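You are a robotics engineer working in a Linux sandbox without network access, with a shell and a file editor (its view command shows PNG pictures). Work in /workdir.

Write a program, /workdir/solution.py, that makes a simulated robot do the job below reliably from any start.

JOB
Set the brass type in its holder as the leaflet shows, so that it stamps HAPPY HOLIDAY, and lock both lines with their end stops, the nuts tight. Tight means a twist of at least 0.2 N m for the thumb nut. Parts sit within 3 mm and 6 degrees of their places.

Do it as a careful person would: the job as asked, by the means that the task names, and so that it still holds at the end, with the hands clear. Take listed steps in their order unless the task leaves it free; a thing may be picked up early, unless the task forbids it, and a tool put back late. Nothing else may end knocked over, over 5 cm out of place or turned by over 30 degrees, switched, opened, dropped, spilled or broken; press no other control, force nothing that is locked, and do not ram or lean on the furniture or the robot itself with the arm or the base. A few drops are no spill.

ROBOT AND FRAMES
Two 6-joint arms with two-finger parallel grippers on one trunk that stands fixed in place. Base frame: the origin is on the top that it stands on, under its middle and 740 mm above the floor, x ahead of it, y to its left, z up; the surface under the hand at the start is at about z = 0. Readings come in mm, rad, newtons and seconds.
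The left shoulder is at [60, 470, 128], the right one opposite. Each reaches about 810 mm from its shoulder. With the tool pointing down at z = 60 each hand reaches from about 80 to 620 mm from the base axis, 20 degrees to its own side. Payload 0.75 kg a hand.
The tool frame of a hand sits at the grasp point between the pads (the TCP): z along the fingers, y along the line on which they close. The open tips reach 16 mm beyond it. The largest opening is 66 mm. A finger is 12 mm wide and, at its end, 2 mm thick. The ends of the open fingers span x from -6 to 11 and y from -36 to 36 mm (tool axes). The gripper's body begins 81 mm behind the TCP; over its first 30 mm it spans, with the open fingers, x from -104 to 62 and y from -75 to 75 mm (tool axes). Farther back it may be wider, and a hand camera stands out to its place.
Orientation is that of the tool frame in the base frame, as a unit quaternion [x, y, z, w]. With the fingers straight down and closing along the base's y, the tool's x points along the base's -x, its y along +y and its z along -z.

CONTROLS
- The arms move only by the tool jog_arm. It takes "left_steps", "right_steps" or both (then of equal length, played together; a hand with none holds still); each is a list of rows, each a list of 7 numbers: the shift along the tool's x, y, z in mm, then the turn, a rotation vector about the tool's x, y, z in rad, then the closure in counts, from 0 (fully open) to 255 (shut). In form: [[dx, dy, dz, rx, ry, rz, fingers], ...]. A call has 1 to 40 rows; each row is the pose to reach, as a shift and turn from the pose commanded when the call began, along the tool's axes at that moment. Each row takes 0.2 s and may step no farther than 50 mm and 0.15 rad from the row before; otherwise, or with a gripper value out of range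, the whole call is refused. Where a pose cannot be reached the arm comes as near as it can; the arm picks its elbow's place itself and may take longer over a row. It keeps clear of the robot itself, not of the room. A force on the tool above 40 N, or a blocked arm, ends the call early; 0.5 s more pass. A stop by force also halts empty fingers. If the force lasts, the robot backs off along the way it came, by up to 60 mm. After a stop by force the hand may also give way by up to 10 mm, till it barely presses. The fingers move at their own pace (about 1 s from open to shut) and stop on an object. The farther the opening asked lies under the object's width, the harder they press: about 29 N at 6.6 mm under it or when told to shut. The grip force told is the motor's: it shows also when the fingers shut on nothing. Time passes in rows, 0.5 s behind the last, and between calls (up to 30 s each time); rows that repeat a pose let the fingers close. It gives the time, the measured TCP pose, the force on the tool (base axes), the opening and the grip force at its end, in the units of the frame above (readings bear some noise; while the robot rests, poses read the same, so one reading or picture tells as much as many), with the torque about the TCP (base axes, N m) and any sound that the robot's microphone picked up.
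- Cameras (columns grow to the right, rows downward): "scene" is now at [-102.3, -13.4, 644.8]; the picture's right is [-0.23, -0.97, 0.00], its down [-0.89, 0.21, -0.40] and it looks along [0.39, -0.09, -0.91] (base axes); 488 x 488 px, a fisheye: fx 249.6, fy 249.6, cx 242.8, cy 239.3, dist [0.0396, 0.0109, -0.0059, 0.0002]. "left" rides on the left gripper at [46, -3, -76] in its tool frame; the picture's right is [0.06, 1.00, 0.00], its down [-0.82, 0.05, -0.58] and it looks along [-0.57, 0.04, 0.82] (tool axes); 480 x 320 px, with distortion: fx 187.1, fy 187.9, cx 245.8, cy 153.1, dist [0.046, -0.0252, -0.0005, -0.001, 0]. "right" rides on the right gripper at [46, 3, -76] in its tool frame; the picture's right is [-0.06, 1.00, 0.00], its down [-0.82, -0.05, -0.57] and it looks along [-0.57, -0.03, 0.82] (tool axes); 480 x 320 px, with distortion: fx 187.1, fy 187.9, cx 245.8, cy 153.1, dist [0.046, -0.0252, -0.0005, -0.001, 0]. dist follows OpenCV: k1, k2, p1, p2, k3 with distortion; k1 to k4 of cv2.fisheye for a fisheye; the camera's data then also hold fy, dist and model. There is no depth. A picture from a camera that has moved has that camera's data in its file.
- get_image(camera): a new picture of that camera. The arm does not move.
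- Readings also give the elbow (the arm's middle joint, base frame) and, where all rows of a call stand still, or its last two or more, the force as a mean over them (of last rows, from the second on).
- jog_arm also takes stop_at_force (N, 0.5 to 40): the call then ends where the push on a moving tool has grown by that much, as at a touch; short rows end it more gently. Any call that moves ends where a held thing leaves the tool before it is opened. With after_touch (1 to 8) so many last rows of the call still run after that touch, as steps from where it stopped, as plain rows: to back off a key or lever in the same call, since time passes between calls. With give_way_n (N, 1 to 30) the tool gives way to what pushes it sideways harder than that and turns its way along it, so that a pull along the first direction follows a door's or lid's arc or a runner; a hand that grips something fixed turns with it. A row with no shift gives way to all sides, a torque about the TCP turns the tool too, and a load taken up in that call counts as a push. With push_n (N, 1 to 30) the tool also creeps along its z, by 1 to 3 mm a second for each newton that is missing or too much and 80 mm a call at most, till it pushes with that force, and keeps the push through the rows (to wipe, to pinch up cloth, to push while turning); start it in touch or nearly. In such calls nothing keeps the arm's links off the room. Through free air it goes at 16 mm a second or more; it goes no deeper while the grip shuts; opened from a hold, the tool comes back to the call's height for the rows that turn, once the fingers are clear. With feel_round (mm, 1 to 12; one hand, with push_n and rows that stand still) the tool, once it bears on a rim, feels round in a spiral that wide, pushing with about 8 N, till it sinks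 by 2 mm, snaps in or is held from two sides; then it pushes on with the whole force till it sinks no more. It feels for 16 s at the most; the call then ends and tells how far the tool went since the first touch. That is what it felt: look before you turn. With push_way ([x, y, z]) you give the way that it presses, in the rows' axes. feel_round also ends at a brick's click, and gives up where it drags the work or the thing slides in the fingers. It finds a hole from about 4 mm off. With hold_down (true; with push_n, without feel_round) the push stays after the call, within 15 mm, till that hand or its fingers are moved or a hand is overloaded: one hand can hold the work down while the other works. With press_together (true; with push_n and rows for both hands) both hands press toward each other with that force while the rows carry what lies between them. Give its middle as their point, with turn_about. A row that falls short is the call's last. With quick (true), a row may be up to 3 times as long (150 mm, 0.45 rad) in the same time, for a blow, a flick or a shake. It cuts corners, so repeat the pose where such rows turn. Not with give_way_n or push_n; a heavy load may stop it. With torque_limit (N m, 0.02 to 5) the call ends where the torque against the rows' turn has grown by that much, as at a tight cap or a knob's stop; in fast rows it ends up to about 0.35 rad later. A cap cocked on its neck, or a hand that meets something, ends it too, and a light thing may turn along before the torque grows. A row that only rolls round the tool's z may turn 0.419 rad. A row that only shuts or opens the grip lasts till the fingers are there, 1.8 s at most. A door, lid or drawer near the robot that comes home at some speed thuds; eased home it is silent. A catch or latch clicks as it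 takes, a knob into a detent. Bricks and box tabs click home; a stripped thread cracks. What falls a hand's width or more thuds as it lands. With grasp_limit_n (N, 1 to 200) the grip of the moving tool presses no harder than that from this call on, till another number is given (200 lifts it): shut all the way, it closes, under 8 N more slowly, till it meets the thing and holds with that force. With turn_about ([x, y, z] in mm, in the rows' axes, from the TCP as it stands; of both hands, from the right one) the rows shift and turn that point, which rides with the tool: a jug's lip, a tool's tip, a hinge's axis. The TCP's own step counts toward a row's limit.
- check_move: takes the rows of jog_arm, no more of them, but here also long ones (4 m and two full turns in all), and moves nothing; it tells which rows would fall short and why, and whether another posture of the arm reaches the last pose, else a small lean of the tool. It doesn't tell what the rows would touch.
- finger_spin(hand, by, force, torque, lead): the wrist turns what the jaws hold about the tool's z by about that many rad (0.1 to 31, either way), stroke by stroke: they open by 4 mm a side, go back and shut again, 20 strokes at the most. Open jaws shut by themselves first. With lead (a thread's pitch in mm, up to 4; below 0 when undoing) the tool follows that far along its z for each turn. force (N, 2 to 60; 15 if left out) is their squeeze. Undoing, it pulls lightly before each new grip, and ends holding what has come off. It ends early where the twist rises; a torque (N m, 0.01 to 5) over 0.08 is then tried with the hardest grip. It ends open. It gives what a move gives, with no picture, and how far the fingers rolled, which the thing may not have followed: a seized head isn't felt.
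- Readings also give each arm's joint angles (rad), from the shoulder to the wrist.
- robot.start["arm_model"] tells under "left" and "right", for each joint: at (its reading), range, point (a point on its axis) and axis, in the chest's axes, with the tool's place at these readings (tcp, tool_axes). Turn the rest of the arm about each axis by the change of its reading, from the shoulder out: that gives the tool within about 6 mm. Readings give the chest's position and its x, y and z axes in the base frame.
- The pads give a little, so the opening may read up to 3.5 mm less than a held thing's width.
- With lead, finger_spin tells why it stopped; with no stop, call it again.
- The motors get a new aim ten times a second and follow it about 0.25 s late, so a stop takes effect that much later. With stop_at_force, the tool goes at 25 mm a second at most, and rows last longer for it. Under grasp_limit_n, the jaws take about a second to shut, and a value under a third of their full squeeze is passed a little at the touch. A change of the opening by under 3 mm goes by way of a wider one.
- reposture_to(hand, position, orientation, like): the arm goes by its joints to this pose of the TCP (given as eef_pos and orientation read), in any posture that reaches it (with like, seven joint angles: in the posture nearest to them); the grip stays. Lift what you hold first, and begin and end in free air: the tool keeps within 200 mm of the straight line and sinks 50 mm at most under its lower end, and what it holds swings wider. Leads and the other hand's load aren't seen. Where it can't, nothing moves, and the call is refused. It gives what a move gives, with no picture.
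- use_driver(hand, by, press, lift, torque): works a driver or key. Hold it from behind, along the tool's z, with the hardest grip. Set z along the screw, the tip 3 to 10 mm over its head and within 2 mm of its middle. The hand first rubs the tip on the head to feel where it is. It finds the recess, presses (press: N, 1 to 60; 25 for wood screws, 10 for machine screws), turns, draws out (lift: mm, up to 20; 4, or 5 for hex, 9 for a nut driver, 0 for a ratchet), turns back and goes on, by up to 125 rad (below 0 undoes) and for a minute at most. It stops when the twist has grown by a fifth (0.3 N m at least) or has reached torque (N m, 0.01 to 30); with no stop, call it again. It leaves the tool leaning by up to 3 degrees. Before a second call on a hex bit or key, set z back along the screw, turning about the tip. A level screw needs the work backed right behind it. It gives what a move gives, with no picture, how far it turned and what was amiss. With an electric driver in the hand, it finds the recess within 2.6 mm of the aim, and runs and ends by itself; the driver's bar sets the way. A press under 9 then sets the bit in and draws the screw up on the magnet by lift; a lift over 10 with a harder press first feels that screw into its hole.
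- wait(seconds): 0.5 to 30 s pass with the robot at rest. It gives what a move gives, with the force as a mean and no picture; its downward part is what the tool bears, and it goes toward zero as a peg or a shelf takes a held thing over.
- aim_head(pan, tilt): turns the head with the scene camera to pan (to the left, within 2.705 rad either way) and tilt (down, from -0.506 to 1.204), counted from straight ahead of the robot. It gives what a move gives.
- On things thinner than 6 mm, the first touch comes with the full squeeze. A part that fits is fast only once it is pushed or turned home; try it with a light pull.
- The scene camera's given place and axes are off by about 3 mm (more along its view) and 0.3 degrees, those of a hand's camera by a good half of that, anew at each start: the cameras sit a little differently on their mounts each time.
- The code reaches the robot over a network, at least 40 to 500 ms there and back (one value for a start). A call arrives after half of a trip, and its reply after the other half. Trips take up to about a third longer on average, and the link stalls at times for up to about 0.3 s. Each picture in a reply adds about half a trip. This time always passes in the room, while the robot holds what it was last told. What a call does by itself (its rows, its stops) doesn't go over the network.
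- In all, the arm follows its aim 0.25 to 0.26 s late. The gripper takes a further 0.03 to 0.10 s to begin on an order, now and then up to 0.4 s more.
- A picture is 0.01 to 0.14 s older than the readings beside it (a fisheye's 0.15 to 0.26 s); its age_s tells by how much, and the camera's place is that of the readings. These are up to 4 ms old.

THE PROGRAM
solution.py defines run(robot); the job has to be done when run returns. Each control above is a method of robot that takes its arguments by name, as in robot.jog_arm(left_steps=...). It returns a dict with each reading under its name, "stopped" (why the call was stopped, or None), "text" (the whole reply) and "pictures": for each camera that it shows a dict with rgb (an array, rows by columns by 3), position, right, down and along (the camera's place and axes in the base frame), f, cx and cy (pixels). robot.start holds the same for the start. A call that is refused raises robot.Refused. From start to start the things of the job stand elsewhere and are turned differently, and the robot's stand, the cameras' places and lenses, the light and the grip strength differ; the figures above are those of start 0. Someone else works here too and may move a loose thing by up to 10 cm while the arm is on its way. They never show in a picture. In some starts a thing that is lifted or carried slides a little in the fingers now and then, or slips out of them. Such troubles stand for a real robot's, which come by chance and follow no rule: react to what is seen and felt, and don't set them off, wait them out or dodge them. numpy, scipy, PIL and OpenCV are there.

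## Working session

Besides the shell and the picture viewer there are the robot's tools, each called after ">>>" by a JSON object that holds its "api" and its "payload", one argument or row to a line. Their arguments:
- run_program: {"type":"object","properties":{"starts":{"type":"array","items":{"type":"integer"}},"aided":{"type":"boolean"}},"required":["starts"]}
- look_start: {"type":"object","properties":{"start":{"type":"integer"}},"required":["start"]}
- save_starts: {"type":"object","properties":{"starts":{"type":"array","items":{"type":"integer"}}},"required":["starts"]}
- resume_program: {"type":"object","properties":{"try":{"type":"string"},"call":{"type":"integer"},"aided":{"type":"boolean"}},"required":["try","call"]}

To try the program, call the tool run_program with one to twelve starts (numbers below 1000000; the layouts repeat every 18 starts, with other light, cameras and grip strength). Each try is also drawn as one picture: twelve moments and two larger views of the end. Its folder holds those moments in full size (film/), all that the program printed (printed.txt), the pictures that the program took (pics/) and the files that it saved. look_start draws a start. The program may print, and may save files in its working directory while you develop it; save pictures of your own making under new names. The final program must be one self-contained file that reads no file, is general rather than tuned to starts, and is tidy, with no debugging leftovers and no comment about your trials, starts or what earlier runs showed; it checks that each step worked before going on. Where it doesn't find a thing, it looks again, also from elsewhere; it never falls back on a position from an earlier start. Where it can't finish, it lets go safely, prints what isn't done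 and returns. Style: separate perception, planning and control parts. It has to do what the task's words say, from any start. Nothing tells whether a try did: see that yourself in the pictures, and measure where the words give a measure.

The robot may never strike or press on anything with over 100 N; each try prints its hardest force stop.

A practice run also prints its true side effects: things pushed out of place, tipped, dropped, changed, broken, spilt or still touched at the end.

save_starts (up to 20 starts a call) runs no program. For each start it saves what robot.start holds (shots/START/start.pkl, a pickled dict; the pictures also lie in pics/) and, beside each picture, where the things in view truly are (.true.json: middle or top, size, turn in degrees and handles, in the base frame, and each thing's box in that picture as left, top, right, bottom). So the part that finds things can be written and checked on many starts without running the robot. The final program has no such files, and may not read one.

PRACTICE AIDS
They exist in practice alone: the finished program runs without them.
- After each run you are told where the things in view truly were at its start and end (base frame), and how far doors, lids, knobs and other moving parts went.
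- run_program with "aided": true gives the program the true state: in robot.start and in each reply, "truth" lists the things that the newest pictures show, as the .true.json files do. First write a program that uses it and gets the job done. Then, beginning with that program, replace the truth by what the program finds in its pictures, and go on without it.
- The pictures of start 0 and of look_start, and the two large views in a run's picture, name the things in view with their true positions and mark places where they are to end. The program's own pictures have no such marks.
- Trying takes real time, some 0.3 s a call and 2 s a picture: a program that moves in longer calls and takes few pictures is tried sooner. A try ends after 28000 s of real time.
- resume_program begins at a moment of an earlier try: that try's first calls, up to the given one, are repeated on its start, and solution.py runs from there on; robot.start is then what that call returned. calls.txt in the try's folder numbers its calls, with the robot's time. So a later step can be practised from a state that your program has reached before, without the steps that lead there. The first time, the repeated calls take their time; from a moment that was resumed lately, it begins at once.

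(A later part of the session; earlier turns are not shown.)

>>> {"api": "run_program", "payload": {
  "starts": [54,55,56,57,58,59,60,61,62,63,64,65],
  "aided": false
}}

```text
start 54: the program ran to its end; ended at 2170 s after 978 calls; force stops 0; side effects: none; picture: runs/023_start54/film.png
truly, at the start (base frame, mm): brass star type middle [408.0, -264.0, 12.0], turned -47.0 degrees; brass type letter h middle [292.0, 278.0, 17.0], turned -44.0 degrees; brass type letter a middle [207.0, -121.0, 17.0], turned -91.0 degrees; brass type letter p middle [259.0, 368.0, 17.0], turned -12.0 degrees; brass type letter p middle [370.0, 155.0, 12.0], turned -92.0 degrees; brass type letter y middle [206.0, -217.0, 17.0], turned -91.0 degrees; brass star type middle [207.0, 469.0, 12.0], turned 166.0 degrees; brass type letter h middle [132.0, 325.0, 12.0], turned 146.0 degrees; brass type letter o middle [368.0, -116.0, 12.0], turned 147.0 degrees; brass type letter l middle [371.0, 74.0, 12.0], turned -29.0 degrees; brass type letter i middle [20.0, -237.0, 12.0], turned 15.0 degrees; brass type letter d middle [143.0, 19.0, 12.0], turned -94.0 degrees; brass type letter a middle [263.0, -122.0, 17.0], turned -91.0 degrees; brass type letter y middle [262.0, -218.0, 17.0], turned -91.0 degrees; end stop middle [-48.0, 94.0, 5.0], turned 48.0 degrees; end stop middle [-53.0, -105.0, 5.0], turned 21.0 degrees
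truly, at the end (base frame, mm): brass star type middle [245.0, -21.0, 24.0], turned 90.0 degrees; brass type letter h middle [245.0, -5.0, 24.0], turned -90.0 degrees; brass type letter a middle [245.0, 12.0, 24.0], turned -90.0 degrees; brass type letter p middle [245.0, 29.0, 24.0], turned -90.0 degrees; brass type letter p middle [245.0, 44.0, 24.0], turned -90.0 degrees; brass type letter y middle [245.0, 59.0, 24.0], turned -90.0 degrees; brass star type middle [245.0, 75.0, 24.0], turned -90.0 degrees; brass type letter h middle [195.0, -19.0, 24.0], turned -90.0 degrees; brass type letter o middle [195.0, -2.0, 24.0], turned 90.0 degrees; brass type letter l middle [195.0, 14.0, 24.0], turned -90.0 degrees; brass type letter d middle [195.0, 40.0, 24.0], turned -90.0 degrees; brass type letter a middle [195.0, 57.0, 24.0], turned -90.0 degrees; brass type letter y middle [195.0, 74.0, 24.0], turned -90.0 degrees; end stop middle [194.0, 120.0, 17.0], turned -90.0 degrees; end stop middle [245.0, 119.0, 17.0], turned -90.0 degrees; thumb nut middle [245.0, 119.0, 28.0], turned -129.0 degrees
Setback: D is not between the fingers as it should be
Both lines are set and locked.

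start 55: the program ran to its end; ended at 2167 s after 948 calls; force stops 0; side effects: none; picture: runs/023_start55/film.png
truly, at the start (base frame, mm): brass star type middle [453.0, 134.0, 12.0], turned -134.0 degrees; brass type letter h middle [401.0, 322.0, 17.0], turned 77.0 degrees; brass type letter a middle [354.0, -91.0, 17.0], turned -89.0 degrees; brass type letter p middle [176.0, 355.0, 12.0], turned 103.0 degrees; brass type letter p middle [124.0, 138.0, 12.0], turned -97.0 degrees; brass type letter y middle [355.0, -187.0, 17.0], turned -89.0 degrees; brass star type middle [247.0, 444.0, 12.0], turned -2.0 degrees; brass type letter h middle [329.0, 433.0, 17.0], turned -89.0 degrees; brass type letter o middle [583.0, -217.0, 12.0], turned 146.0 degrees; brass type letter l middle [292.0, 168.0, 12.0], turned 43.0 degrees; brass type letter i middle [168.0, -67.0, 12.0], turned -23.0 degrees; brass type letter a middle [410.0, -90.0, 17.0], turned -89.0 degrees; brass type letter y middle [411.0, -186.0, 17.0], turned -89.0 degrees; end stop middle [155.0, 201.0, 5.0], turned -114.0 degrees; end stop middle [250.0, -6.0, 5.0], turned -126.0 degrees; thumb nut middle [201.0, 96.0, 6.0], turned -100.0 degrees
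truly, at the end (base frame, mm): brass star type middle [395.0, 125.0, 24.0], turned -90.0 degrees; brass type letter h middle [395.0, 45.0, 24.0], turned 90.0 degrees; brass type letter a middle [395.0, 62.0, 24.0], turned -90.0 degrees; brass type letter p middle [395.0, 94.0, 24.0], turned -90.0 degrees; brass type letter p middle [395.0, 79.0, 24.0], turned -90.0 degrees; brass type letter y middle [395.0, 109.0, 24.0], turned -90.0 degrees; brass star type middle [395.0, 29.0, 24.0], turned -90.0 degrees; brass type letter h middle [345.0, 31.0, 24.0], turned -90.0 degrees; brass type letter o middle [345.0, 48.0, 24.0], turned 90.0 degrees; brass type letter l middle [345.0, 64.0, 24.0], turned -90.0 degrees; brass type letter i middle [345.0, 76.0, 24.0], turned -90.0 degrees; brass type letter d middle [345.0, 90.0, 24.0], turned -90.0 degrees; brass type letter a middle [345.0, 107.0, 24.0], turned -90.0 degrees; brass type letter y middle [345.0, 124.0, 24.0], turned -90.0 degrees; end stop middle [396.0, 169.0, 17.0], turned -90.0 degrees; end stop middle [346.0, 169.0, 17.0], turned -92.0 degrees
Setback: the right arm stopped: stopped in row 9 (right hand): the held thing left the tool; the commanded pose is now the measured one
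Both lines are set and locked.

start 56: the program ran to its end; ended at 1833 s after 751 calls; force stops 0; side effects: none; picture: runs/023_start56/film.png
truly, at the start (base frame, mm): brass star type middle [446.0, -57.0, 12.0], turned 169.0 degrees; brass type letter h middle [392.0, 231.0, 17.0], turned -79.0 degrees; brass type letter a middle [328.0, -184.0, 17.0], turned -90.0 degrees; brass type letter p middle [221.0, 199.0, 12.0], turned 69.0 degrees; brass type letter p middle [492.0, 70.0, 12.0], turned -154.0 degrees; brass type letter y middle [328.0, -280.0, 17.0], turned -90.0 degrees; brass star type middle [482.0, 272.0, 12.0], turned -129.0 degrees; brass type letter h middle [323.0, 307.0, 17.0], turned 42.0 degrees; brass type letter o middle [495.0, -156.0, 12.0], turned -44.0 degrees; brass type letter l middle [440.0, 286.0, 12.0], turned -133.0 degrees; brass type letter i middle [182.0, -220.0, 12.0], turned -160.0 degrees; brass type letter d middle [290.0, 54.0, 12.0], turned -44.0 degrees; brass type letter a middle [384.0, -184.0, 17.0], turned -90.0 degrees; brass type letter y middle [395.0, -271.0, 17.0], turned 125.0 degrees; end stop middle [145.0, 127.0, 5.0], turned -119.0 degrees; end stop middle [271.0, -68.0, 5.0], turned -97.0 degrees
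truly, at the end (base frame, mm): brass star type middle [395.0, -71.0, 24.0], turned -90.0 degrees; brass type letter h middle [395.0, -55.0, 24.0], turned -90.0 degrees; brass type letter a middle [395.0, -38.0, 24.0], turned -90.0 degrees; brass type letter p middle [395.0, -21.0, 24.0], turned -90.0 degrees; brass type letter p middle [395.0, -6.0, 24.0], turned -90.0 degrees; brass type letter y middle [395.0, 9.0, 24.0], turned -90.0 degrees; brass star type middle [395.0, 25.0, 24.0], turned 90.0 degrees; brass type letter o middle [345.0, -52.0, 24.0], turned -90.0 degrees; brass type letter d middle [345.0, -10.0, 24.0], turned -90.0 degrees; brass type letter a middle [345.0, 7.0, 24.0], turned -90.0 degrees; brass type letter y middle [345.0, 24.0, 24.0], turned -90.0 degrees; end stop middle [395.0, 69.0, 17.0], turned -89.0 degrees; end stop middle [345.0, 69.0, 17.0], turned -90.0 degrees; thumb nut middle [395.0, 69.0, 28.0], turned -56.0 degrees; thumb nut middle [345.0, 69.0, 28.0], turned 91.0 degrees
Both lines are set and locked.

start 57: the program ran to its end; ended at 2295 s after 969 calls; force stops 0; side effects: none; picture: runs/023_start57/film.png
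truly, at the start (base frame, mm): brass star type middle [459.0, 19.0, 12.0], turned -2.0 degrees; brass type letter h middle [399.0, 212.0, 12.0], turned 74.0 degrees; brass type letter a middle [94.0, -18.0, 12.0], turned -5.0 degrees; brass type letter p middle [198.0, 261.0, 12.0], turned -17.0 degrees; brass type letter p middle [449.0, 371.0, 12.0], turned 69.0 degrees; brass type letter y middle [203.0, -38.0, 12.0], turned 25.0 degrees; brass star type middle [393.0, 542.0, 12.0], turned -87.0 degrees; brass type letter h middle [277.0, 412.0, 17.0], turned -91.0 degrees; brass type letter o middle [319.0, -302.0, 12.0], turned -149.0 degrees; brass type letter l middle [411.0, 86.0, 12.0], turned -72.0 degrees; brass type letter i middle [198.0, -174.0, 12.0], turned 56.0 degrees; brass type letter d middle [471.0, 247.0, 12.0], turned 93.0 degrees; brass type letter a middle [348.0, -93.0, 17.0], turned -90.0 degrees; brass type letter y middle [348.0, -189.0, 17.0], turned -90.0 degrees; end stop middle [182.0, 66.0, 5.0], turned -161.0 degrees; end stop middle [215.0, 10.0, 5.0], turned -171.0 degrees
truly, at the end (base frame, mm): brass star type middle [345.0, 29.0, 24.0], turned -90.0 degrees; brass type letter h middle [295.0, 31.0, 24.0], turned 90.0 degrees; brass type letter a middle [295.0, 107.0, 24.0], turned -90.0 degrees; brass type letter p middle [345.0, 79.0, 24.0], turned -90.0 degrees; brass type letter p middle [345.0, 94.0, 24.0], turned -90.0 degrees; brass type letter y middle [345.0, 109.0, 24.0], turned -90.0 degrees; brass star type middle [345.0, 125.0, 24.0], turned -90.0 degrees; brass type letter h middle [345.0, 45.0, 24.0], turned -90.0 degrees; brass type letter o middle [295.0, 48.0, 24.0], turned -90.0 degrees; brass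 type letter l middle [295.0, 64.0, 24.0], turned -90.0 degrees; brass type letter i middle [295.0, 76.0, 24.0], turned 90.0 degrees; brass type letter d middle [295.0, 90.0, 24.0], turned -90.0 degrees; brass type letter a middle [345.0, 62.0, 24.0], turned -90.0 degrees; brass type letter y middle [295.0, 124.0, 24.0], turned -90.0 degrees; end stop middle [295.0, 170.0, 17.0], turned -90.0 degrees; end stop middle [345.0, 170.0, 17.0], turned 90.0 degrees
Setback: the left arm stopped: stopped in row 27 (left hand): the held thing left the tool; the commanded pose is now the measured one
Both lines are set and locked.

start 58: the program ran to its end; ended at 2049 s after 876 calls; force stops 0; side effects: none; picture: runs/023_start58/film.png
truly, at the start (base frame, mm): brass star type middle [434.0, 103.0, 12.0], turned 145.0 degrees; brass type letter h middle [372.0, 403.0, 17.0], turned -99.0 degrees; brass type letter a middle [359.0, -34.0, 17.0], turned -113.0 degrees; brass type letter p middle [94.0, 293.0, 12.0], turned 157.0 degrees; brass type letter p middle [470.0, 148.0, 12.0], turned 168.0 degrees; brass type letter y middle [322.0, -122.0, 17.0], turned -113.0 degrees; brass star type middle [333.0, 597.0, 12.0], turned 6.0 degrees; brass type letter h middle [331.0, 507.0, 17.0], turned -99.0 degrees; brass type letter o middle [436.0, -173.0, 9.0], turned 155.0 degrees; brass type letter l middle [439.0, 253.0, 12.0], turned 18.0 degrees; brass type letter i middle [235.0, 102.0, 12.0], turned -144.0 degrees; brass type letter d middle [154.0, 326.0, 12.0], turned 95.0 degrees; brass type letter a middle [411.0, -55.0, 17.0], turned -113.0 degrees; brass type letter y middle [373.0, -144.0, 17.0], turned -113.0 degrees; end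 stop middle [234.0, 278.0, 5.0], turned -87.0 degrees; end stop middle [172.0, 158.0, 5.0], turned -63.0 degrees
truly, at the end (base frame, mm): brass star type middle [345.0, 175.0, 24.0], turned 90.0 degrees; brass type letter h middle [295.0, 81.0, 24.0], turned -90.0 degrees; brass type letter a middle [345.0, 112.0, 24.0], turned -90.0 degrees; brass type letter p middle [345.0, 129.0, 24.0], turned -90.0 degrees; brass type letter p middle [345.0, 144.0, 24.0], turned -90.0 degrees; brass type letter y middle [295.0, 174.0, 24.0], turned -90.0 degrees; brass star type middle [345.0, 79.0, 24.0], turned -90.0 degrees; brass type letter h middle [345.0, 95.0, 24.0], turned 90.0 degrees; brass type letter o middle [295.0, 98.0, 24.0], turned -90.0 degrees; brass type letter l middle [295.0, 114.0, 24.0], turned -90.0 degrees; brass type letter i middle [295.0, 126.0, 24.0], turned -90.0 degrees; brass type letter d middle [295.0, 140.0, 24.0], turned -90.0 degrees; brass type letter a middle [295.0, 157.0, 24.0], turned -90.0 degrees; brass type letter y middle [345.0, 159.0, 24.0], turned -90.0 degrees; end stop middle [295.0, 219.0, 17.0], turned -90.0 degrees; end stop middle [345.0, 218.0, 17.0], turned -90.0 degrees
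Both lines are set and locked.

start 59: the program ran to its end; ended at 2140 s after 955 calls; force stops 0; side effects: none; picture: runs/023_start59/film.png
truly, at the start (base frame, mm): brass star type middle [378.0, -48.0, 12.0], turned 47.0 degrees; brass type letter h middle [378.0, 397.0, 17.0], turned 146.0 degrees; brass type letter a middle [272.0, -20.0, 17.0], turned -91.0 degrees; brass type letter p middle [349.0, 591.0, 12.0], turned -15.0 degrees; brass type letter p middle [119.0, 175.0, 12.0], turned 171.0 degrees; brass type letter y middle [270.0, -116.0, 17.0], turned -91.0 degrees; brass star type middle [117.0, 280.0, 12.0], turned -46.0 degrees; brass type letter h middle [310.0, 499.0, 17.0], turned -91.0 degrees; brass type letter o middle [415.0, 5.0, 12.0], turned -49.0 degrees; brass type letter l middle [296.0, 357.0, 17.0], turned 90.0 degrees; brass type letter i middle [223.0, -226.0, 12.0], turned 76.0 degrees; brass type letter d middle [234.0, 257.0, 12.0], turned -129.0 degrees; brass type letter a middle [328.0, -21.0, 17.0], turned -91.0 degrees; brass type letter y middle [326.0, -117.0, 17.0], turned -91.0 degrees; end stop middle [207.0, 133.0, 5.0], turned 16.0 degrees; end stop middle [180.0, -1.0, 5.0], turned 98.0 degrees
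truly, at the end (base frame, mm): brass star type middle [345.0, 175.0, 24.0], turned 90.0 degrees; brass type letter h middle [345.0, 95.0, 24.0], turned 90.0 degrees; brass type letter a middle [345.0, 112.0, 24.0], turned -90.0 degrees; brass type letter p middle [345.0, 129.0, 24.0], turned -90.0 degrees; brass type letter p middle [345.0, 144.0, 24.0], turned -90.0 degrees; brass type letter y middle [345.0, 159.0, 24.0], turned -90.0 degrees; brass star type middle [345.0, 79.0, 24.0], turned -90.0 degrees; brass type letter h middle [295.0, 81.0, 24.0], turned 90.0 degrees; brass type letter o middle [295.0, 98.0, 24.0], turned -90.0 degrees; brass type letter l middle [295.0, 114.0, 24.0], turned -90.0 degrees; brass type letter i middle [295.0, 126.0, 24.0], turned 90.0 degrees; brass type letter d middle [295.0, 140.0, 24.0], turned -90.0 degrees; brass type letter a middle [295.0, 157.0, 24.0], turned -90.0 degrees; brass type letter y middle [295.0, 174.0, 24.0], turned -90.0 degrees; end stop middle [296.0, 219.0, 17.0], turned -90.0 degrees; end stop middle [345.0, 220.0, 17.0], turned 90.0 degrees
Setback: the right arm stopped: stopped in row 16 (right hand): the held thing left the tool; the commanded pose is now the measured one
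Both lines are set and locked.

start 60: the program ran to its end; ended at 2841 s after 1067 calls; force stops 0; side effects: none; picture: runs/023_start60/film.png
truly, at the start (base frame, mm): brass star type middle [460.0, -167.0, 12.0], turned 52.0 degrees; brass type letter h middle [348.0, 341.0, 17.0], turned -90.0 degrees; brass type letter a middle [296.0, -105.0, 17.0], turned -90.0 degrees; brass type letter p middle [348.0, 424.0, 17.0], turned -165.0 degrees; brass type letter p middle [523.0, 417.0, 12.0], turned -151.0 degrees; brass type letter y middle [296.0, -201.0, 17.0], turned -90.0 degrees; brass star type middle [183.0, 450.0, 12.0], turned 124.0 degrees; brass type letter h middle [292.0, 437.0, 17.0], turned -90.0 degrees; brass type letter o middle [385.0, -346.0, 12.0], turned -162.0 degrees; brass type letter l middle [243.0, 203.0, 12.0], turned -7.0 degrees; brass type letter i middle [235.0, -244.0, 12.0], turned -171.0 degrees; brass type letter d middle [194.0, 120.0, 12.0], turned 119.0 degrees; brass type letter a middle [352.0, -105.0, 17.0], turned -90.0 degrees; brass type letter y middle [352.0, -201.0, 17.0], turned -90.0 degrees; end stop middle [202.0, 285.0, 5.0], turned -58.0 degrees; end stop middle [187.0, -188.0, 5.0], turned 61.0 degrees
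truly, at the end (base frame, mm): brass star type middle [345.0, 29.0, 24.0], turned -90.0 degrees; brass type letter h middle [345.0, 45.0, 24.0], turned -90.0 degrees; brass type letter a middle [345.0, 62.0, 24.0], turned -90.0 degrees; brass type letter p middle [345.0, 79.0, 24.0], turned -90.0 degrees; brass type letter p middle [345.0, 94.0, 24.0], turned -90.0 degrees; brass type letter y middle [345.0, 109.0, 24.0], turned -90.0 degrees; brass star type middle [345.0, 125.0, 24.0], turned -90.0 degrees; brass type letter h middle [295.0, 30.0, 24.0], turned -90.0 degrees; brass type letter o middle [295.0, 48.0, 24.0], turned -90.0 degrees; brass type letter l middle [295.0, 64.0, 24.0], turned -90.0 degrees; brass type letter i middle [295.0, 76.0, 24.0], turned -90.0 degrees; brass type letter d middle [295.0, 89.0, 24.0], turned -90.0 degrees; brass type letter a middle [295.0, 107.0, 24.0], turned -90.0 degrees; brass type letter y middle [295.0, 124.0, 24.0], turned -90.0 degrees; end stop middle [345.0, 169.0, 17.0], turned -90.0 degrees; end stop middle [295.0, 168.0, 17.0], turned 90.0 degrees
Setback: * is not between the fingers as it should be
Setback: the left arm stopped: stopped in row 12 (left hand): the held thing left the tool; the commanded pose is now the measured one
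Setback: I does not go into its place
Setback: something is in the left hand's way
Setback: something is in the left hand's way
Both lines are set and locked.

start 61: the program ran to its end; ended at 2389 s after 996 calls; force stops 0; side effects: none; picture: runs/023_start61/film.png
truly, at the start (base frame, mm): brass type letter h middle [469.0, 66.0, 12.0], turned -101.0 degrees; brass type letter a middle [252.0, -140.0, 12.0], turned 138.0 degrees; brass type letter p middle [203.0, 468.0, 12.0], turned 103.0 degrees; brass type letter p middle [468.0, 188.0, 12.0], turned -172.0 degrees; brass type letter y middle [352.0, -219.0, 17.0], turned -91.0 degrees; brass star type middle [403.0, 546.0, 12.0], turned 126.0 degrees; brass type letter h middle [382.0, 448.0, 17.0], turned -109.0 degrees; brass type letter o middle [489.0, -126.0, 12.0], turned -31.0 degrees; brass type letter l middle [238.0, 142.0, 12.0], turned 96.0 degrees; brass type letter i middle [301.0, 32.0, 12.0], turned 5.0 degrees; brass type letter d middle [275.0, 254.0, 12.0], turned 111.0 degrees; brass type letter a middle [409.0, -124.0, 17.0], turned -91.0 degrees; brass type letter y middle [408.0, -220.0, 17.0], turned -91.0 degrees; end stop middle [288.0, 112.0, 5.0], turned -99.0 degrees; end stop middle [201.0, -31.0, 5.0], turned -110.0 degrees; thumb nut middle [133.0, 178.0, 6.0], turned 161.0 degrees
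truly, at the end (base frame, mm): brass star type middle [395.0, 125.0, 24.0], turned 90.0 degrees; brass type letter h middle [345.0, 31.0, 24.0], turned -90.0 degrees; brass type letter a middle [345.0, 107.0, 24.0], turned -90.0 degrees; brass type letter p middle [395.0, 94.0, 24.0], turned -90.0 degrees; brass type letter p middle [395.0, 79.0, 24.0], turned -90.0 degrees; brass type letter y middle [395.0, 109.0, 24.0], turned -90.0 degrees; brass star type middle [395.0, 29.0, 24.0], turned 90.0 degrees; brass type letter h middle [395.0, 45.0, 24.0], turned 90.0 degrees; brass type letter o middle [345.0, 48.0, 24.0], turned -90.0 degrees; brass type letter l middle [345.0, 64.0, 24.0], turned -90.0 degrees; brass type letter i middle [345.0, 76.0, 24.0], turned -90.0 degrees; brass type letter d middle [345.0, 90.0, 24.0], turned -90.0 degrees; brass type letter a middle [395.0, 62.0, 24.0], turned -90.0 degrees; brass type letter y middle [345.0, 124.0, 24.0], turned -90.0 degrees; end stop middle [345.0, 170.0, 17.0], turned -90.0 degrees; end stop middle [395.0, 169.0, 17.0], turned -90.0 degrees
Setback: the left arm stopped: stopped in row 9 (left hand): the held thing left the tool; the commanded pose is now the measured one
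Both lines are set and locked.

start 62: the program ran to its end; ended at 2090 s after 829 calls; force stops 0; side effects: none; picture: runs/023_start62/film.png
truly, at the start (base frame, mm): brass star type middle [361.0, -109.0, 12.0], turned -127.0 degrees; brass type letter h middle [271.0, 306.0, 17.0], turned -89.0 degrees; brass type letter a middle [236.0, -139.0, 17.0], turned -95.0 degrees; brass type letter p middle [56.0, 284.0, 12.0], turned 74.0 degrees; brass type letter p middle [318.0, 199.0, 12.0], turned 78.0 degrees; brass type letter y middle [227.0, -235.0, 17.0], turned -95.0 degrees; brass star type middle [189.0, 477.0, 12.0], turned -117.0 degrees; brass type letter h middle [244.0, 401.0, 17.0], turned -179.0 degrees; brass type letter o middle [350.0, -14.0, 12.0], turned 156.0 degrees; brass type letter l middle [163.0, 86.0, 12.0], turned -145.0 degrees; brass type letter i middle [137.0, -108.0, 12.0], turned -166.0 degrees; brass type letter d middle [394.0, 289.0, 12.0], turned 60.0 degrees; brass type letter a middle [292.0, -144.0, 17.0], turned -95.0 degrees; brass type letter y middle [283.0, -240.0, 17.0], turned -95.0 degrees; end stop middle [104.0, 186.0, 5.0], turned 101.0 degrees; end stop middle [178.0, 22.0, 5.0], turned -94.0 degrees
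truly, at the end (base frame, mm): brass star type middle [295.0, -21.0, 24.0], turned -90.0 degrees; brass type letter h middle [245.0, -19.0, 24.0], turned -90.0 degrees; brass type letter a middle [295.0, 12.0, 24.0], turned -90.0 degrees; brass type letter p middle [295.0, 43.0, 24.0], turned -90.0 degrees; brass type letter p middle [295.0, 28.0, 24.0], turned -90.0 degrees; brass type letter y middle [245.0, 74.0, 24.0], turned -90.0 degrees; brass star type middle [295.0, 75.0, 24.0], turned 90.0 degrees; brass type letter h middle [295.0, -5.0, 24.0], turned 90.0 degrees; brass type letter o middle [245.0, -2.0, 24.0], turned 90.0 degrees; brass type letter l middle [245.0, 14.0, 24.0], turned -90.0 degrees; brass type letter d middle [245.0, 40.0, 24.0], turned -90.0 degrees; brass type letter a middle [245.0, 57.0, 24.0], turned -90.0 degrees; brass type letter y middle [295.0, 59.0, 24.0], turned -90.0 degrees; end stop middle [295.0, 120.0, 17.0], turned 90.0 degrees; end stop middle [245.0, 119.0, 17.0], turned -90.0 degrees; thumb nut middle [295.0, 119.0, 28.0], turned 115.0 degrees
Both lines are set and locked.

start 63: the program ran to its end; ended at 2031 s after 813 calls; force stops 0; side effects: none; picture: runs/023_start63/film.png
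truly, at the start (base frame, mm): brass star type middle [487.0, -42.0, 12.0], turned 159.0 degrees; brass type letter h middle [377.0, 395.0, 17.0], turned -88.0 degrees; brass type letter a middle [342.0, -43.0, 17.0], turned -90.0 degrees; brass type letter p middle [212.0, 598.0, 12.0], turned -119.0 degrees; brass type letter p middle [562.0, 395.0, 12.0], turned -84.0 degrees; brass type letter y middle [342.0, -139.0, 17.0], turned -90.0 degrees; brass star type middle [467.0, 590.0, 12.0], turned -21.0 degrees; brass type letter h middle [317.0, 489.0, 17.0], turned -88.0 degrees; brass type letter o middle [451.0, 28.0, 12.0], turned 4.0 degrees; brass type letter l middle [487.0, 235.0, 12.0], turned 109.0 degrees; brass type letter i middle [135.0, 55.0, 12.0], turned 164.0 degrees; brass type letter d middle [454.0, 320.0, 12.0], turned 98.0 degrees; brass type letter a middle [398.0, -43.0, 17.0], turned -90.0 degrees; brass type letter y middle [398.0, -139.0, 17.0], turned -90.0 degrees; end stop middle [186.0, 306.0, 5.0], turned 50.0 degrees; end stop middle [263.0, 33.0, 5.0], turned -67.0 degrees
truly, at the end (base frame, mm): brass star type middle [395.0, 175.0, 24.0], turned 90.0 degrees; brass type letter h middle [395.0, 95.0, 24.0], turned -90.0 degrees; brass type letter a middle [395.0, 112.0, 24.0], turned -90.0 degrees; brass type letter p middle [395.0, 144.0, 24.0], turned -90.0 degrees; brass type letter p middle [395.0, 129.0, 24.0], turned -90.0 degrees; brass type letter y middle [345.0, 174.0, 24.0], turned -90.0 degrees; brass star type middle [395.0, 79.0, 24.0], turned -90.0 degrees; brass type letter h middle [345.0, 81.0, 24.0], turned 90.0 degrees; brass type letter o middle [345.0, 98.0, 24.0], turned -90.0 degrees; brass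 type letter l middle [345.0, 114.0, 24.0], turned -90.0 degrees; brass type letter d middle [345.0, 140.0, 24.0], turned -90.0 degrees; brass type letter a middle [345.0, 157.0, 24.0], turned -90.0 degrees; brass type letter y middle [395.0, 159.0, 24.0], turned -90.0 degrees; end stop middle [345.0, 219.0, 17.0], turned 90.0 degrees; end stop middle [396.0, 220.0, 17.0], turned -93.0 degrees; thumb nut middle [395.0, 219.0, 28.0], turned 170.0 degrees
Both lines are set and locked.

start 64: the program ran to its end; ended at 2655 s after 911 calls; force stops 0; side effects: none; picture: runs/023_start64/film.png
truly, at the start (base frame, mm): brass star type middle [471.0, -28.0, 12.0], turned -131.0 degrees; brass type letter h middle [398.0, 241.0, 17.0], turned -90.0 degrees; brass type letter a middle [391.0, -177.0, 17.0], turned -97.0 degrees; brass type letter p middle [254.0, 288.0, 12.0], turned 102.0 degrees; brass type letter p middle [498.0, 268.0, 12.0], turned 171.0 degrees; brass type letter y middle [379.0, -272.0, 17.0], turned -97.0 degrees; brass type letter h middle [330.0, 325.0, 17.0], turned 168.0 degrees; brass type letter o middle [344.0, -397.0, 12.0], turned -80.0 degrees; brass type letter l middle [476.0, 208.0, 12.0], turned 168.0 degrees; brass type letter i middle [170.0, -329.0, 12.0], turned 179.0 degrees; brass type letter d middle [220.0, 67.0, 12.0], turned -51.0 degrees; brass type letter a middle [447.0, -184.0, 17.0], turned -97.0 degrees; brass type letter y middle [435.0, -279.0, 17.0], turned -97.0 degrees; end stop middle [265.0, -2.0, 5.0], turned 75.0 degrees; end stop middle [250.0, -148.0, 5.0], turned -100.0 degrees; thumb nut middle [294.0, -71.0, 6.0], turned -108.0 degrees
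truly, at the end (base frame, mm): brass star type middle [395.0, 25.0, 24.0], turned -90.0 degrees; brass type letter h middle [395.0, -55.0, 24.0], turned -90.0 degrees; brass type letter a middle [395.0, -38.0, 24.0], turned -90.0 degrees; brass type letter p middle [395.0, -21.0, 24.0], turned -90.0 degrees; brass type letter p middle [395.0, -6.0, 24.0], turned -90.0 degrees; brass type letter y middle [395.0, 9.0, 24.0], turned -90.0 degrees; brass star type middle [395.0, -71.0, 24.0], turned 90.0 degrees; brass type letter h middle [345.0, -69.0, 24.0], turned 90.0 degrees; brass type letter o middle [345.0, -52.0, 24.0], turned -90.0 degrees; brass type letter l middle [345.0, -36.0, 24.0], turned -90.0 degrees; brass type letter i middle [345.0, -24.0, 24.0], turned -90.0 degrees; brass type letter d middle [345.0, -10.0, 24.0], turned -90.0 degrees; brass type letter a middle [345.0, 7.0, 24.0], turned -90.0 degrees; brass type letter y middle [345.0, 24.0, 24.0], turned -90.0 degrees; end stop middle [396.0, 70.0, 17.0], turned 89.0 degrees; end stop middle [345.0, 68.0, 17.0], turned -90.0 degrees
Both lines are set and locked.

start 65: the program ran to its end; ended at 1988 s after 914 calls; force stops 0; side effects: none; picture: runs/023_start65/film.png
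truly, at the start (base frame, mm): brass star type middle [450.0, -186.0, 12.0], turned -45.0 degrees; brass type letter h middle [408.0, 336.0, 12.0], turned 62.0 degrees; brass type letter a middle [280.0, -113.0, 17.0], turned -90.0 degrees; brass type letter p middle [90.0, 360.0, 12.0], turned -90.0 degrees; brass type letter p middle [441.0, 314.0, 12.0], turned -147.0 degrees; brass type letter y middle [280.0, -209.0, 17.0], turned -90.0 degrees; brass star type middle [439.0, 488.0, 12.0], turned 122.0 degrees; brass type letter h middle [342.0, 539.0, 12.0], turned -131.0 degrees; brass type letter o middle [425.0, -252.0, 12.0], turned 140.0 degrees; brass type letter l middle [394.0, 87.0, 12.0], turned 16.0 degrees; brass type letter i middle [239.0, -297.0, 12.0], turned -138.0 degrees; brass type letter d middle [91.0, 162.0, 12.0], turned -22.0 degrees; brass type letter a middle [336.0, -113.0, 17.0], turned -90.0 degrees; brass type letter y middle [336.0, -209.0, 17.0], turned -90.0 degrees; end stop middle [190.0, 108.0, 5.0], turned -59.0 degrees; end stop middle [119.0, 14.0, 5.0], turned 165.0 degrees
truly, at the end (base frame, mm): brass star type middle [345.0, 125.0, 24.0], turned -90.0 degrees; brass type letter h middle [295.0, 31.0, 24.0], turned -90.0 degrees; brass type letter a middle [345.0, 62.0, 24.0], turned -90.0 degrees; brass type letter p middle [345.0, 94.0, 24.0], turned -90.0 degrees; brass type letter p middle [345.0, 79.0, 24.0], turned -90.0 degrees; brass type letter y middle [295.0, 124.0, 24.0], turned -90.0 degrees; brass star type middle [345.0, 29.0, 24.0], turned 90.0 degrees; brass type letter h middle [345.0, 45.0, 24.0], turned 90.0 degrees; brass type letter o middle [295.0, 48.0, 24.0], turned -90.0 degrees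; brass type letter l middle [295.0, 64.0, 24.0], turned -90.0 degrees; brass type letter i middle [295.0, 76.0, 24.0], turned 90.0 degrees; brass type letter d middle [295.0, 90.0, 24.0], turned -90.0 degrees; brass type letter a middle [295.0, 107.0, 24.0], turned -90.0 degrees; brass type letter y middle [345.0, 109.0, 24.0], turned -90.0 degrees; end stop middle [344.0, 170.0, 17.0], turned -90.0 degrees; end stop middle [295.0, 170.0, 17.0], turned 90.0 degrees
Both lines are set and locked.
```

View /workdir/runs/023_start60/film.png

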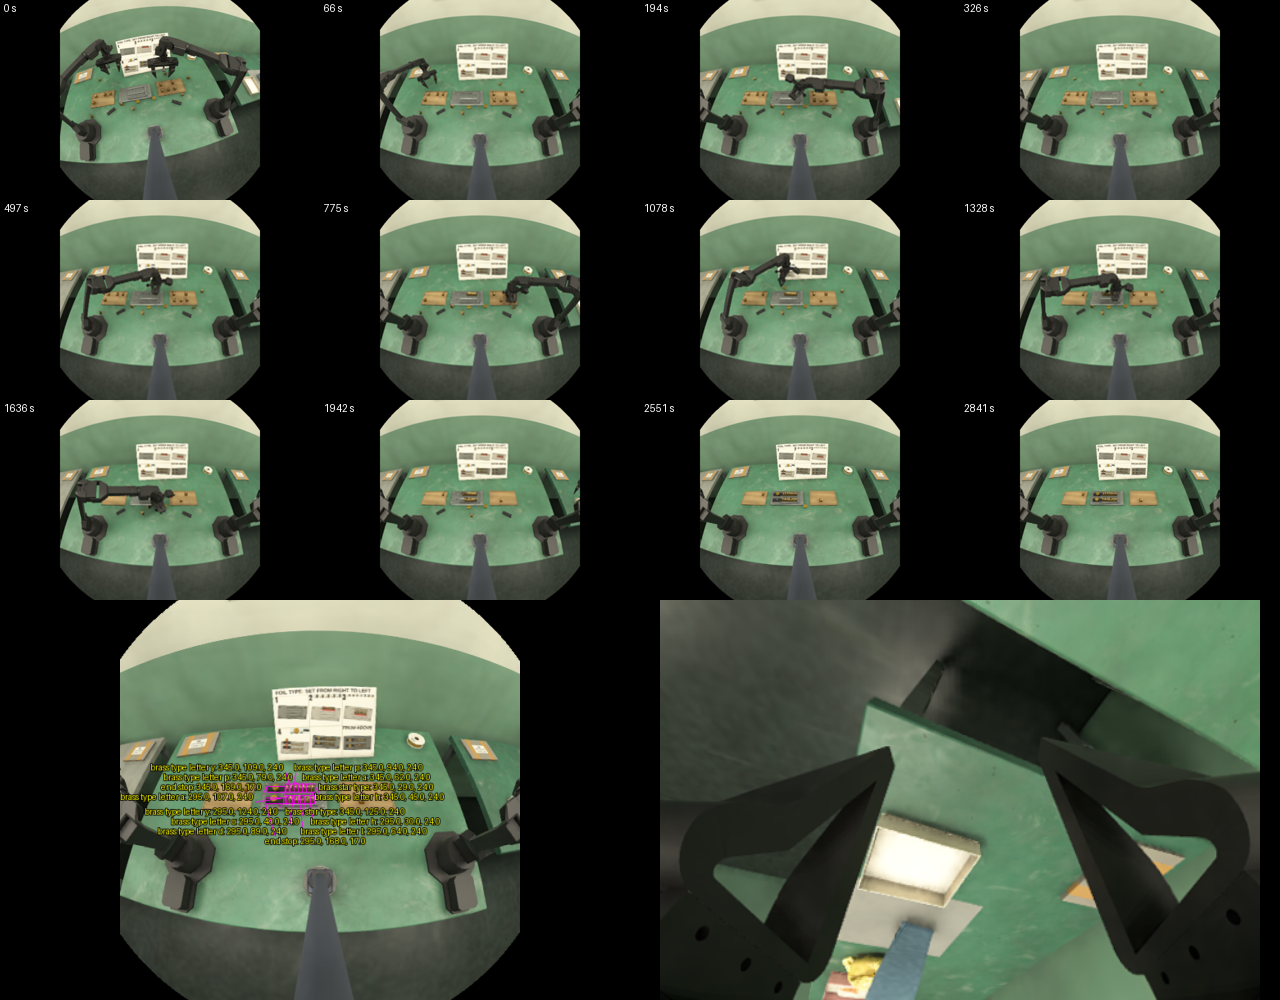

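```bash
cd /workdir; ls runs/023_start60 | head -20; ls runs/023_start60/film; tail -5 runs/023_start60/calls.txt | cut -c1-200
```

```text
calls.txt
film
film.png
pics
printed.txt
solution.py
00_0s.png
01_66s.png
02_194s.png
03_326s.png
04_497s.png
05_775s.png
06_1078s.png
07_1328s.png
08_1636s.png
09_1942s.png
10_2551s.png
11_2841s.png
1063 2826.2 s jog_arm
1064 2826.6 s get_image
1065 2830.5 s jog_arm
1066 2830.9 s get_image
1067 2840.8 s jog_arm
```

```bash
cd /workdir && cat > endv.py <<'E'
import sys,os,json,cv2,numpy as np
b=sys.argv[1]; tiles=[]
for r in sorted(d for d in os.listdir('runs') if d.startswith(b+'_')):
    p='runs/%s/pics'%r
    fs=sorted([f for f in os.listdir(p) if f.endswith('.png') and 'scene' not in f], key=lambda f:int(f.split('_')[0]))
    best=None
    for f in fs[-3:]:
        im=cv2.imread(p+'/'+f); s=((im[...,2].astype(int)-im[...,0]>50)&(im[...,1]>70)).sum()
        best=im if f==fs[-1] else best
    cv2.putText(best,r,(5,18),0,.6,(0,255,255),2); tiles.append(best)
while len(tiles)%3: tiles.append(np.zeros_like(tiles[0]))
cv2.imwrite('endv_%s.png'%b,np.vstack([np.hstack(tiles[i:i+3]) for i in range(0,len(tiles),3)]))
E
python3 endv.py 023; ls runs/023_start60/pics | tail -3; ls runs/023_start60/pics | wc -l; df -h /workdir | tail -1
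```

```text
988_left.png
993_left.json
993_left.png
330
/dev/vda        252G   11G   71G  14% /
```

View /workdir/endv_023.png

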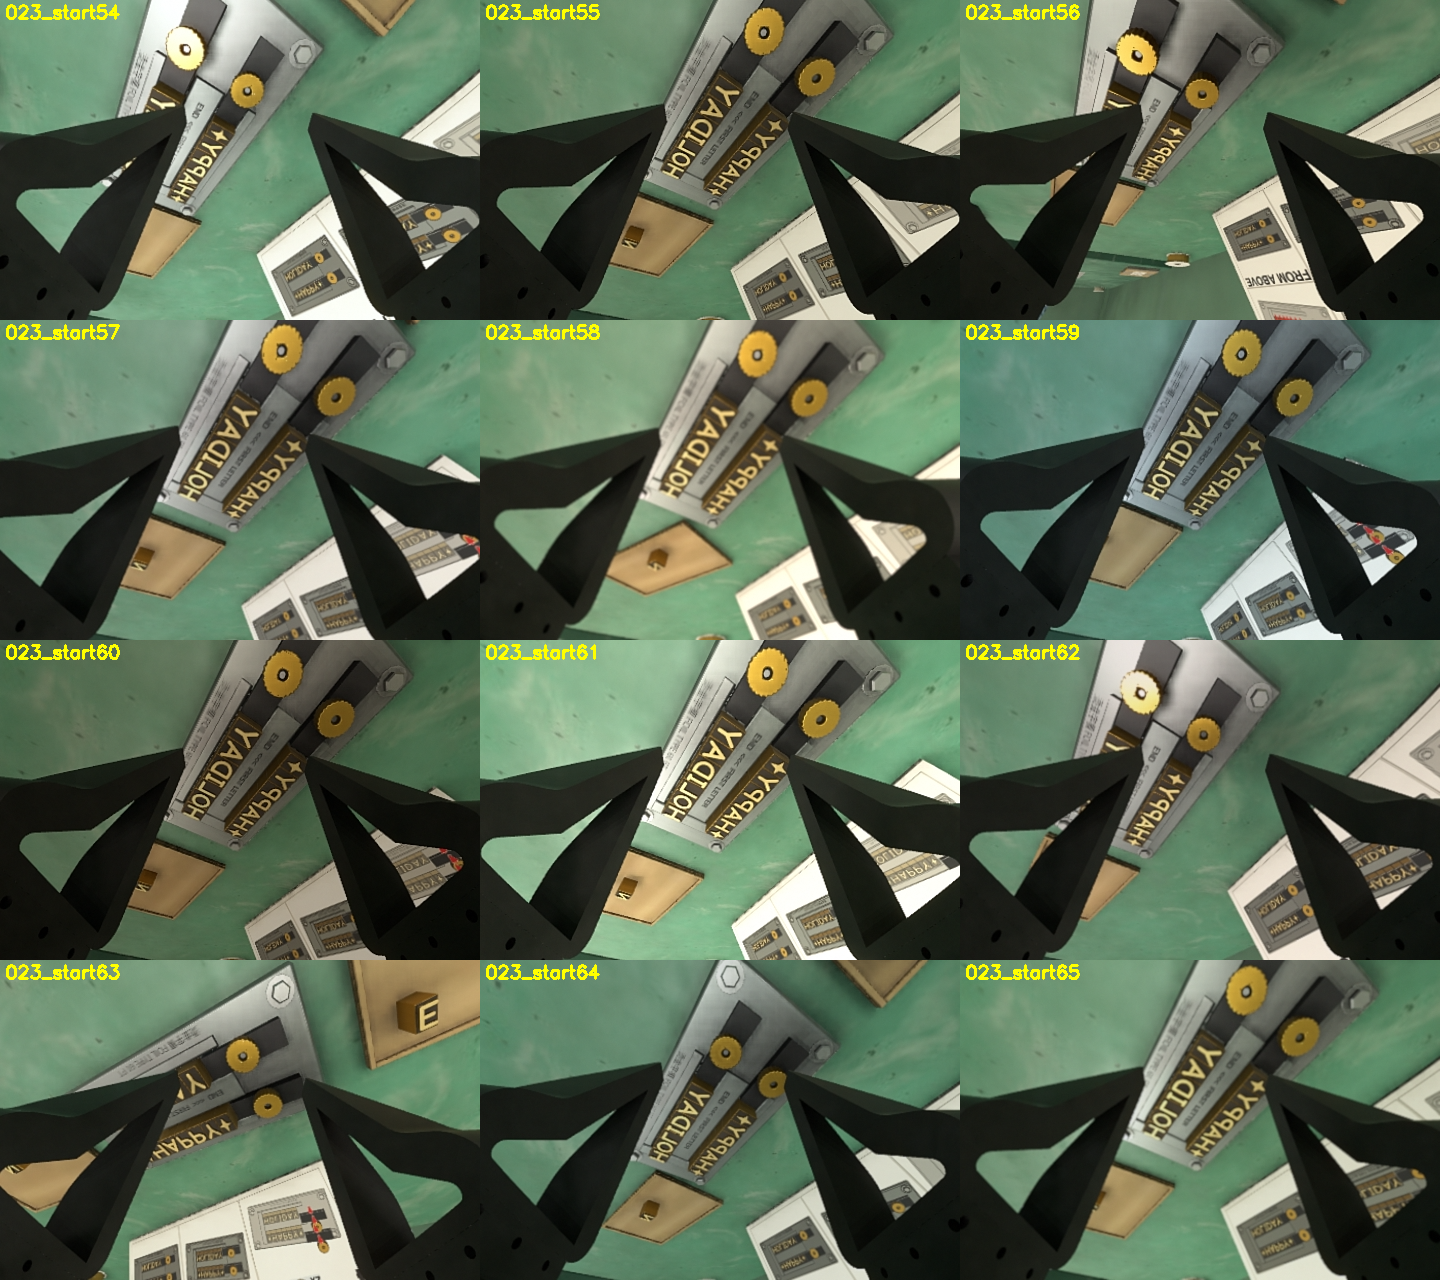

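```bash
cd /workdir && for s in 60 54; do ls runs/023_start$s/pics | grep scene.png | sort -n | tr '\n' ' '; echo; done; cat crop.py; cat mont.py; cat pics.py
```

```text
000_scene.png 012_scene.png 158_scene.png 394_scene.png 413_scene.png 657_scene.png 1003_scene.png 1025_scene.png 
000_scene.png 011_scene.png 503_scene.png 
import sys,cv2,numpy as np,glob,pics
# crop.py out run cols x0 y0 w h scale calls...
out,run,cols,x0,y0,w,h,sc=sys.argv[1],sys.argv[2],*map(int,sys.argv[3:8]),float(sys.argv[8]); ims=[]
for c in sys.argv[9:]:
    f=pics.files(run)[int(c)]; im=cv2.imread(f)[y0:y0+h,x0:x0+w]
    im=(255*(im/255.)**0.75).astype(np.uint8)
    im=cv2.resize(im,None,fx=sc,fy=sc,interpolation=cv2.INTER_CUBIC); cv2.putText(im,c,(5,20),0,.6,(0,0,255),2); ims.append(im)
while len(ims)%cols: ims.append(ims[0]*0)
cv2.imwrite(out,np.vstack([np.hstack(ims[i:i+cols]) for i in range(0,len(ims),cols)]))
import sys, cv2, numpy as np
# usage: mont.py out cols scale [flip] files...
out, cols, sc = sys.argv[1], int(sys.argv[2]), float(sys.argv[3]); fs = sys.argv[4:]
flip = fs[0]=='flip'
if flip: fs=fs[1:]
ims=[]
for f in fs:
    im=cv2.imread(f)
    if flip: im=im[::-1,::-1].copy()
    im=cv2.resize(im,None,fx=sc,fy=sc,interpolation=cv2.INTER_CUBIC if sc>1 else cv2.INTER_AREA)
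    cv2.putText(im,f.split('/')[-1][:-4],(5,20),0,0.6,(0,0,255),2); ims.append(im)
H=max(i.shape[0] for i in ims); W=max(i.shape[1] for i in ims)
ims=[np.pad(i,((0,H-i.shape[0]),(0,W-i.shape[1]),(0,0))) for i in ims]
while len(ims)%cols: ims.append(np.zeros_like(ims[0]))
cv2.imwrite(out,np.vstack([np.hstack(ims[i:i+cols]) for i in range(0,len(ims),cols)]))
import glob,os,json,pickle,cv2,numpy as np
def files(run):
    calls=[int(l.split()[0]) for l in open(f'/workdir/runs/{run}/calls.txt') if 'get_image' in l]
    fs=sorted((f for f in glob.glob(f'/workdir/runs/{run}/pics/*.png') if not os.path.basename(f).startswith('000')),key=lambda f:int(os.path.basename(f).split('_')[0]))
    return dict(zip(calls[::-1],fs[::-1]))
def load(run,c):
    """HandPicture with the corrected pose that the run had, and the tool pose."""
    import prog
    f=files(run)[c]; d=json.load(open(f[:-4]+'.json')); d['rgb']=cv2.imread(f)[...,::-1]
    if 'scene' in f: return prog.Picture(d)
    side,op,pose,joints,tool=pickle.load(open(f'/workdir/runs/{run}/pic_{c}.pkl','rb'))
    sp=f'/workdir/runs/{run}/start.pkl'
    st=pickle.load(open(sp if os.path.exists(sp) else open(f'/workdir/runs/{run}/origin.txt').read(),'rb'))
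    p=prog.HandPicture(d,side,prog.Chain(st,side),op); p.pose=pose; p.tool=tool
    return p
```

```bash
cd /workdir && ls runs/023_start60/pics | grep png | sort -n | tr '\n' ' ' | sed 's/.png//g; s/_left/L/g; s/_right/R/g; s/_scene/S/g'
```

```text
000L 000R 000S 012S 015L 019L 024L 028L 031L 035L 040L 047R 051R 055R 059R 062R 066R 071R 079L 082L 086L 089R 092R 094R 102L 109R 120R 124R 131R 140L 148L 158S 162L 167L 176L 179L 194L 197L 203L 205L 215L 217L 224L 227L 240L 243L 250L 252L 266L 269L 278L 280L 293L 299R 306R 310R 317R 326L 335L 340L 351L 374L 382L 384L 394S 396L 398L 400L 403L 405L 407L 413S 415L 418L 421L 423L 427L 429L 432L 434L 442L 450L 455R 468R 475R 480L 488L 490L 502L 507L 514L 517L 530L 534R 541R 543R 553R 558L 565L 568L 579L 586R 591R 594R 601R 610L 619L 622L 632L 636L 643L 651L 657S 659L 661L 663L 668L 677L 680L 692L 697L 705L 709L 718L 721L 730L 732L 747L 752R 759R 763R 770R 780L 791L 795L 809L 812L 814L 817L 822L 829L 843L 851R 864R 872R 881L 892L 904L 909L 920L 988L 993L 1003S 1005L 1008L 1014L 1025S 1027L 1030L 1036L 1048L 1124L 1126L 1128L 1131L 
```

```bash
cd /workdir && p=runs/023_start60/pics; python3 mont.py m1.png 4 0.75 $(for n in 131_right 140_left 148_left 162_left 622_left 632_left 636_left 643_left 651_left 659_left 668_left 677_left 993_left 1005_left 1008_left 1014_left 1027_left 1030_left 1036_left 1048_left; do echo $p/$n.png; done)
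```

```text
(no output)
```

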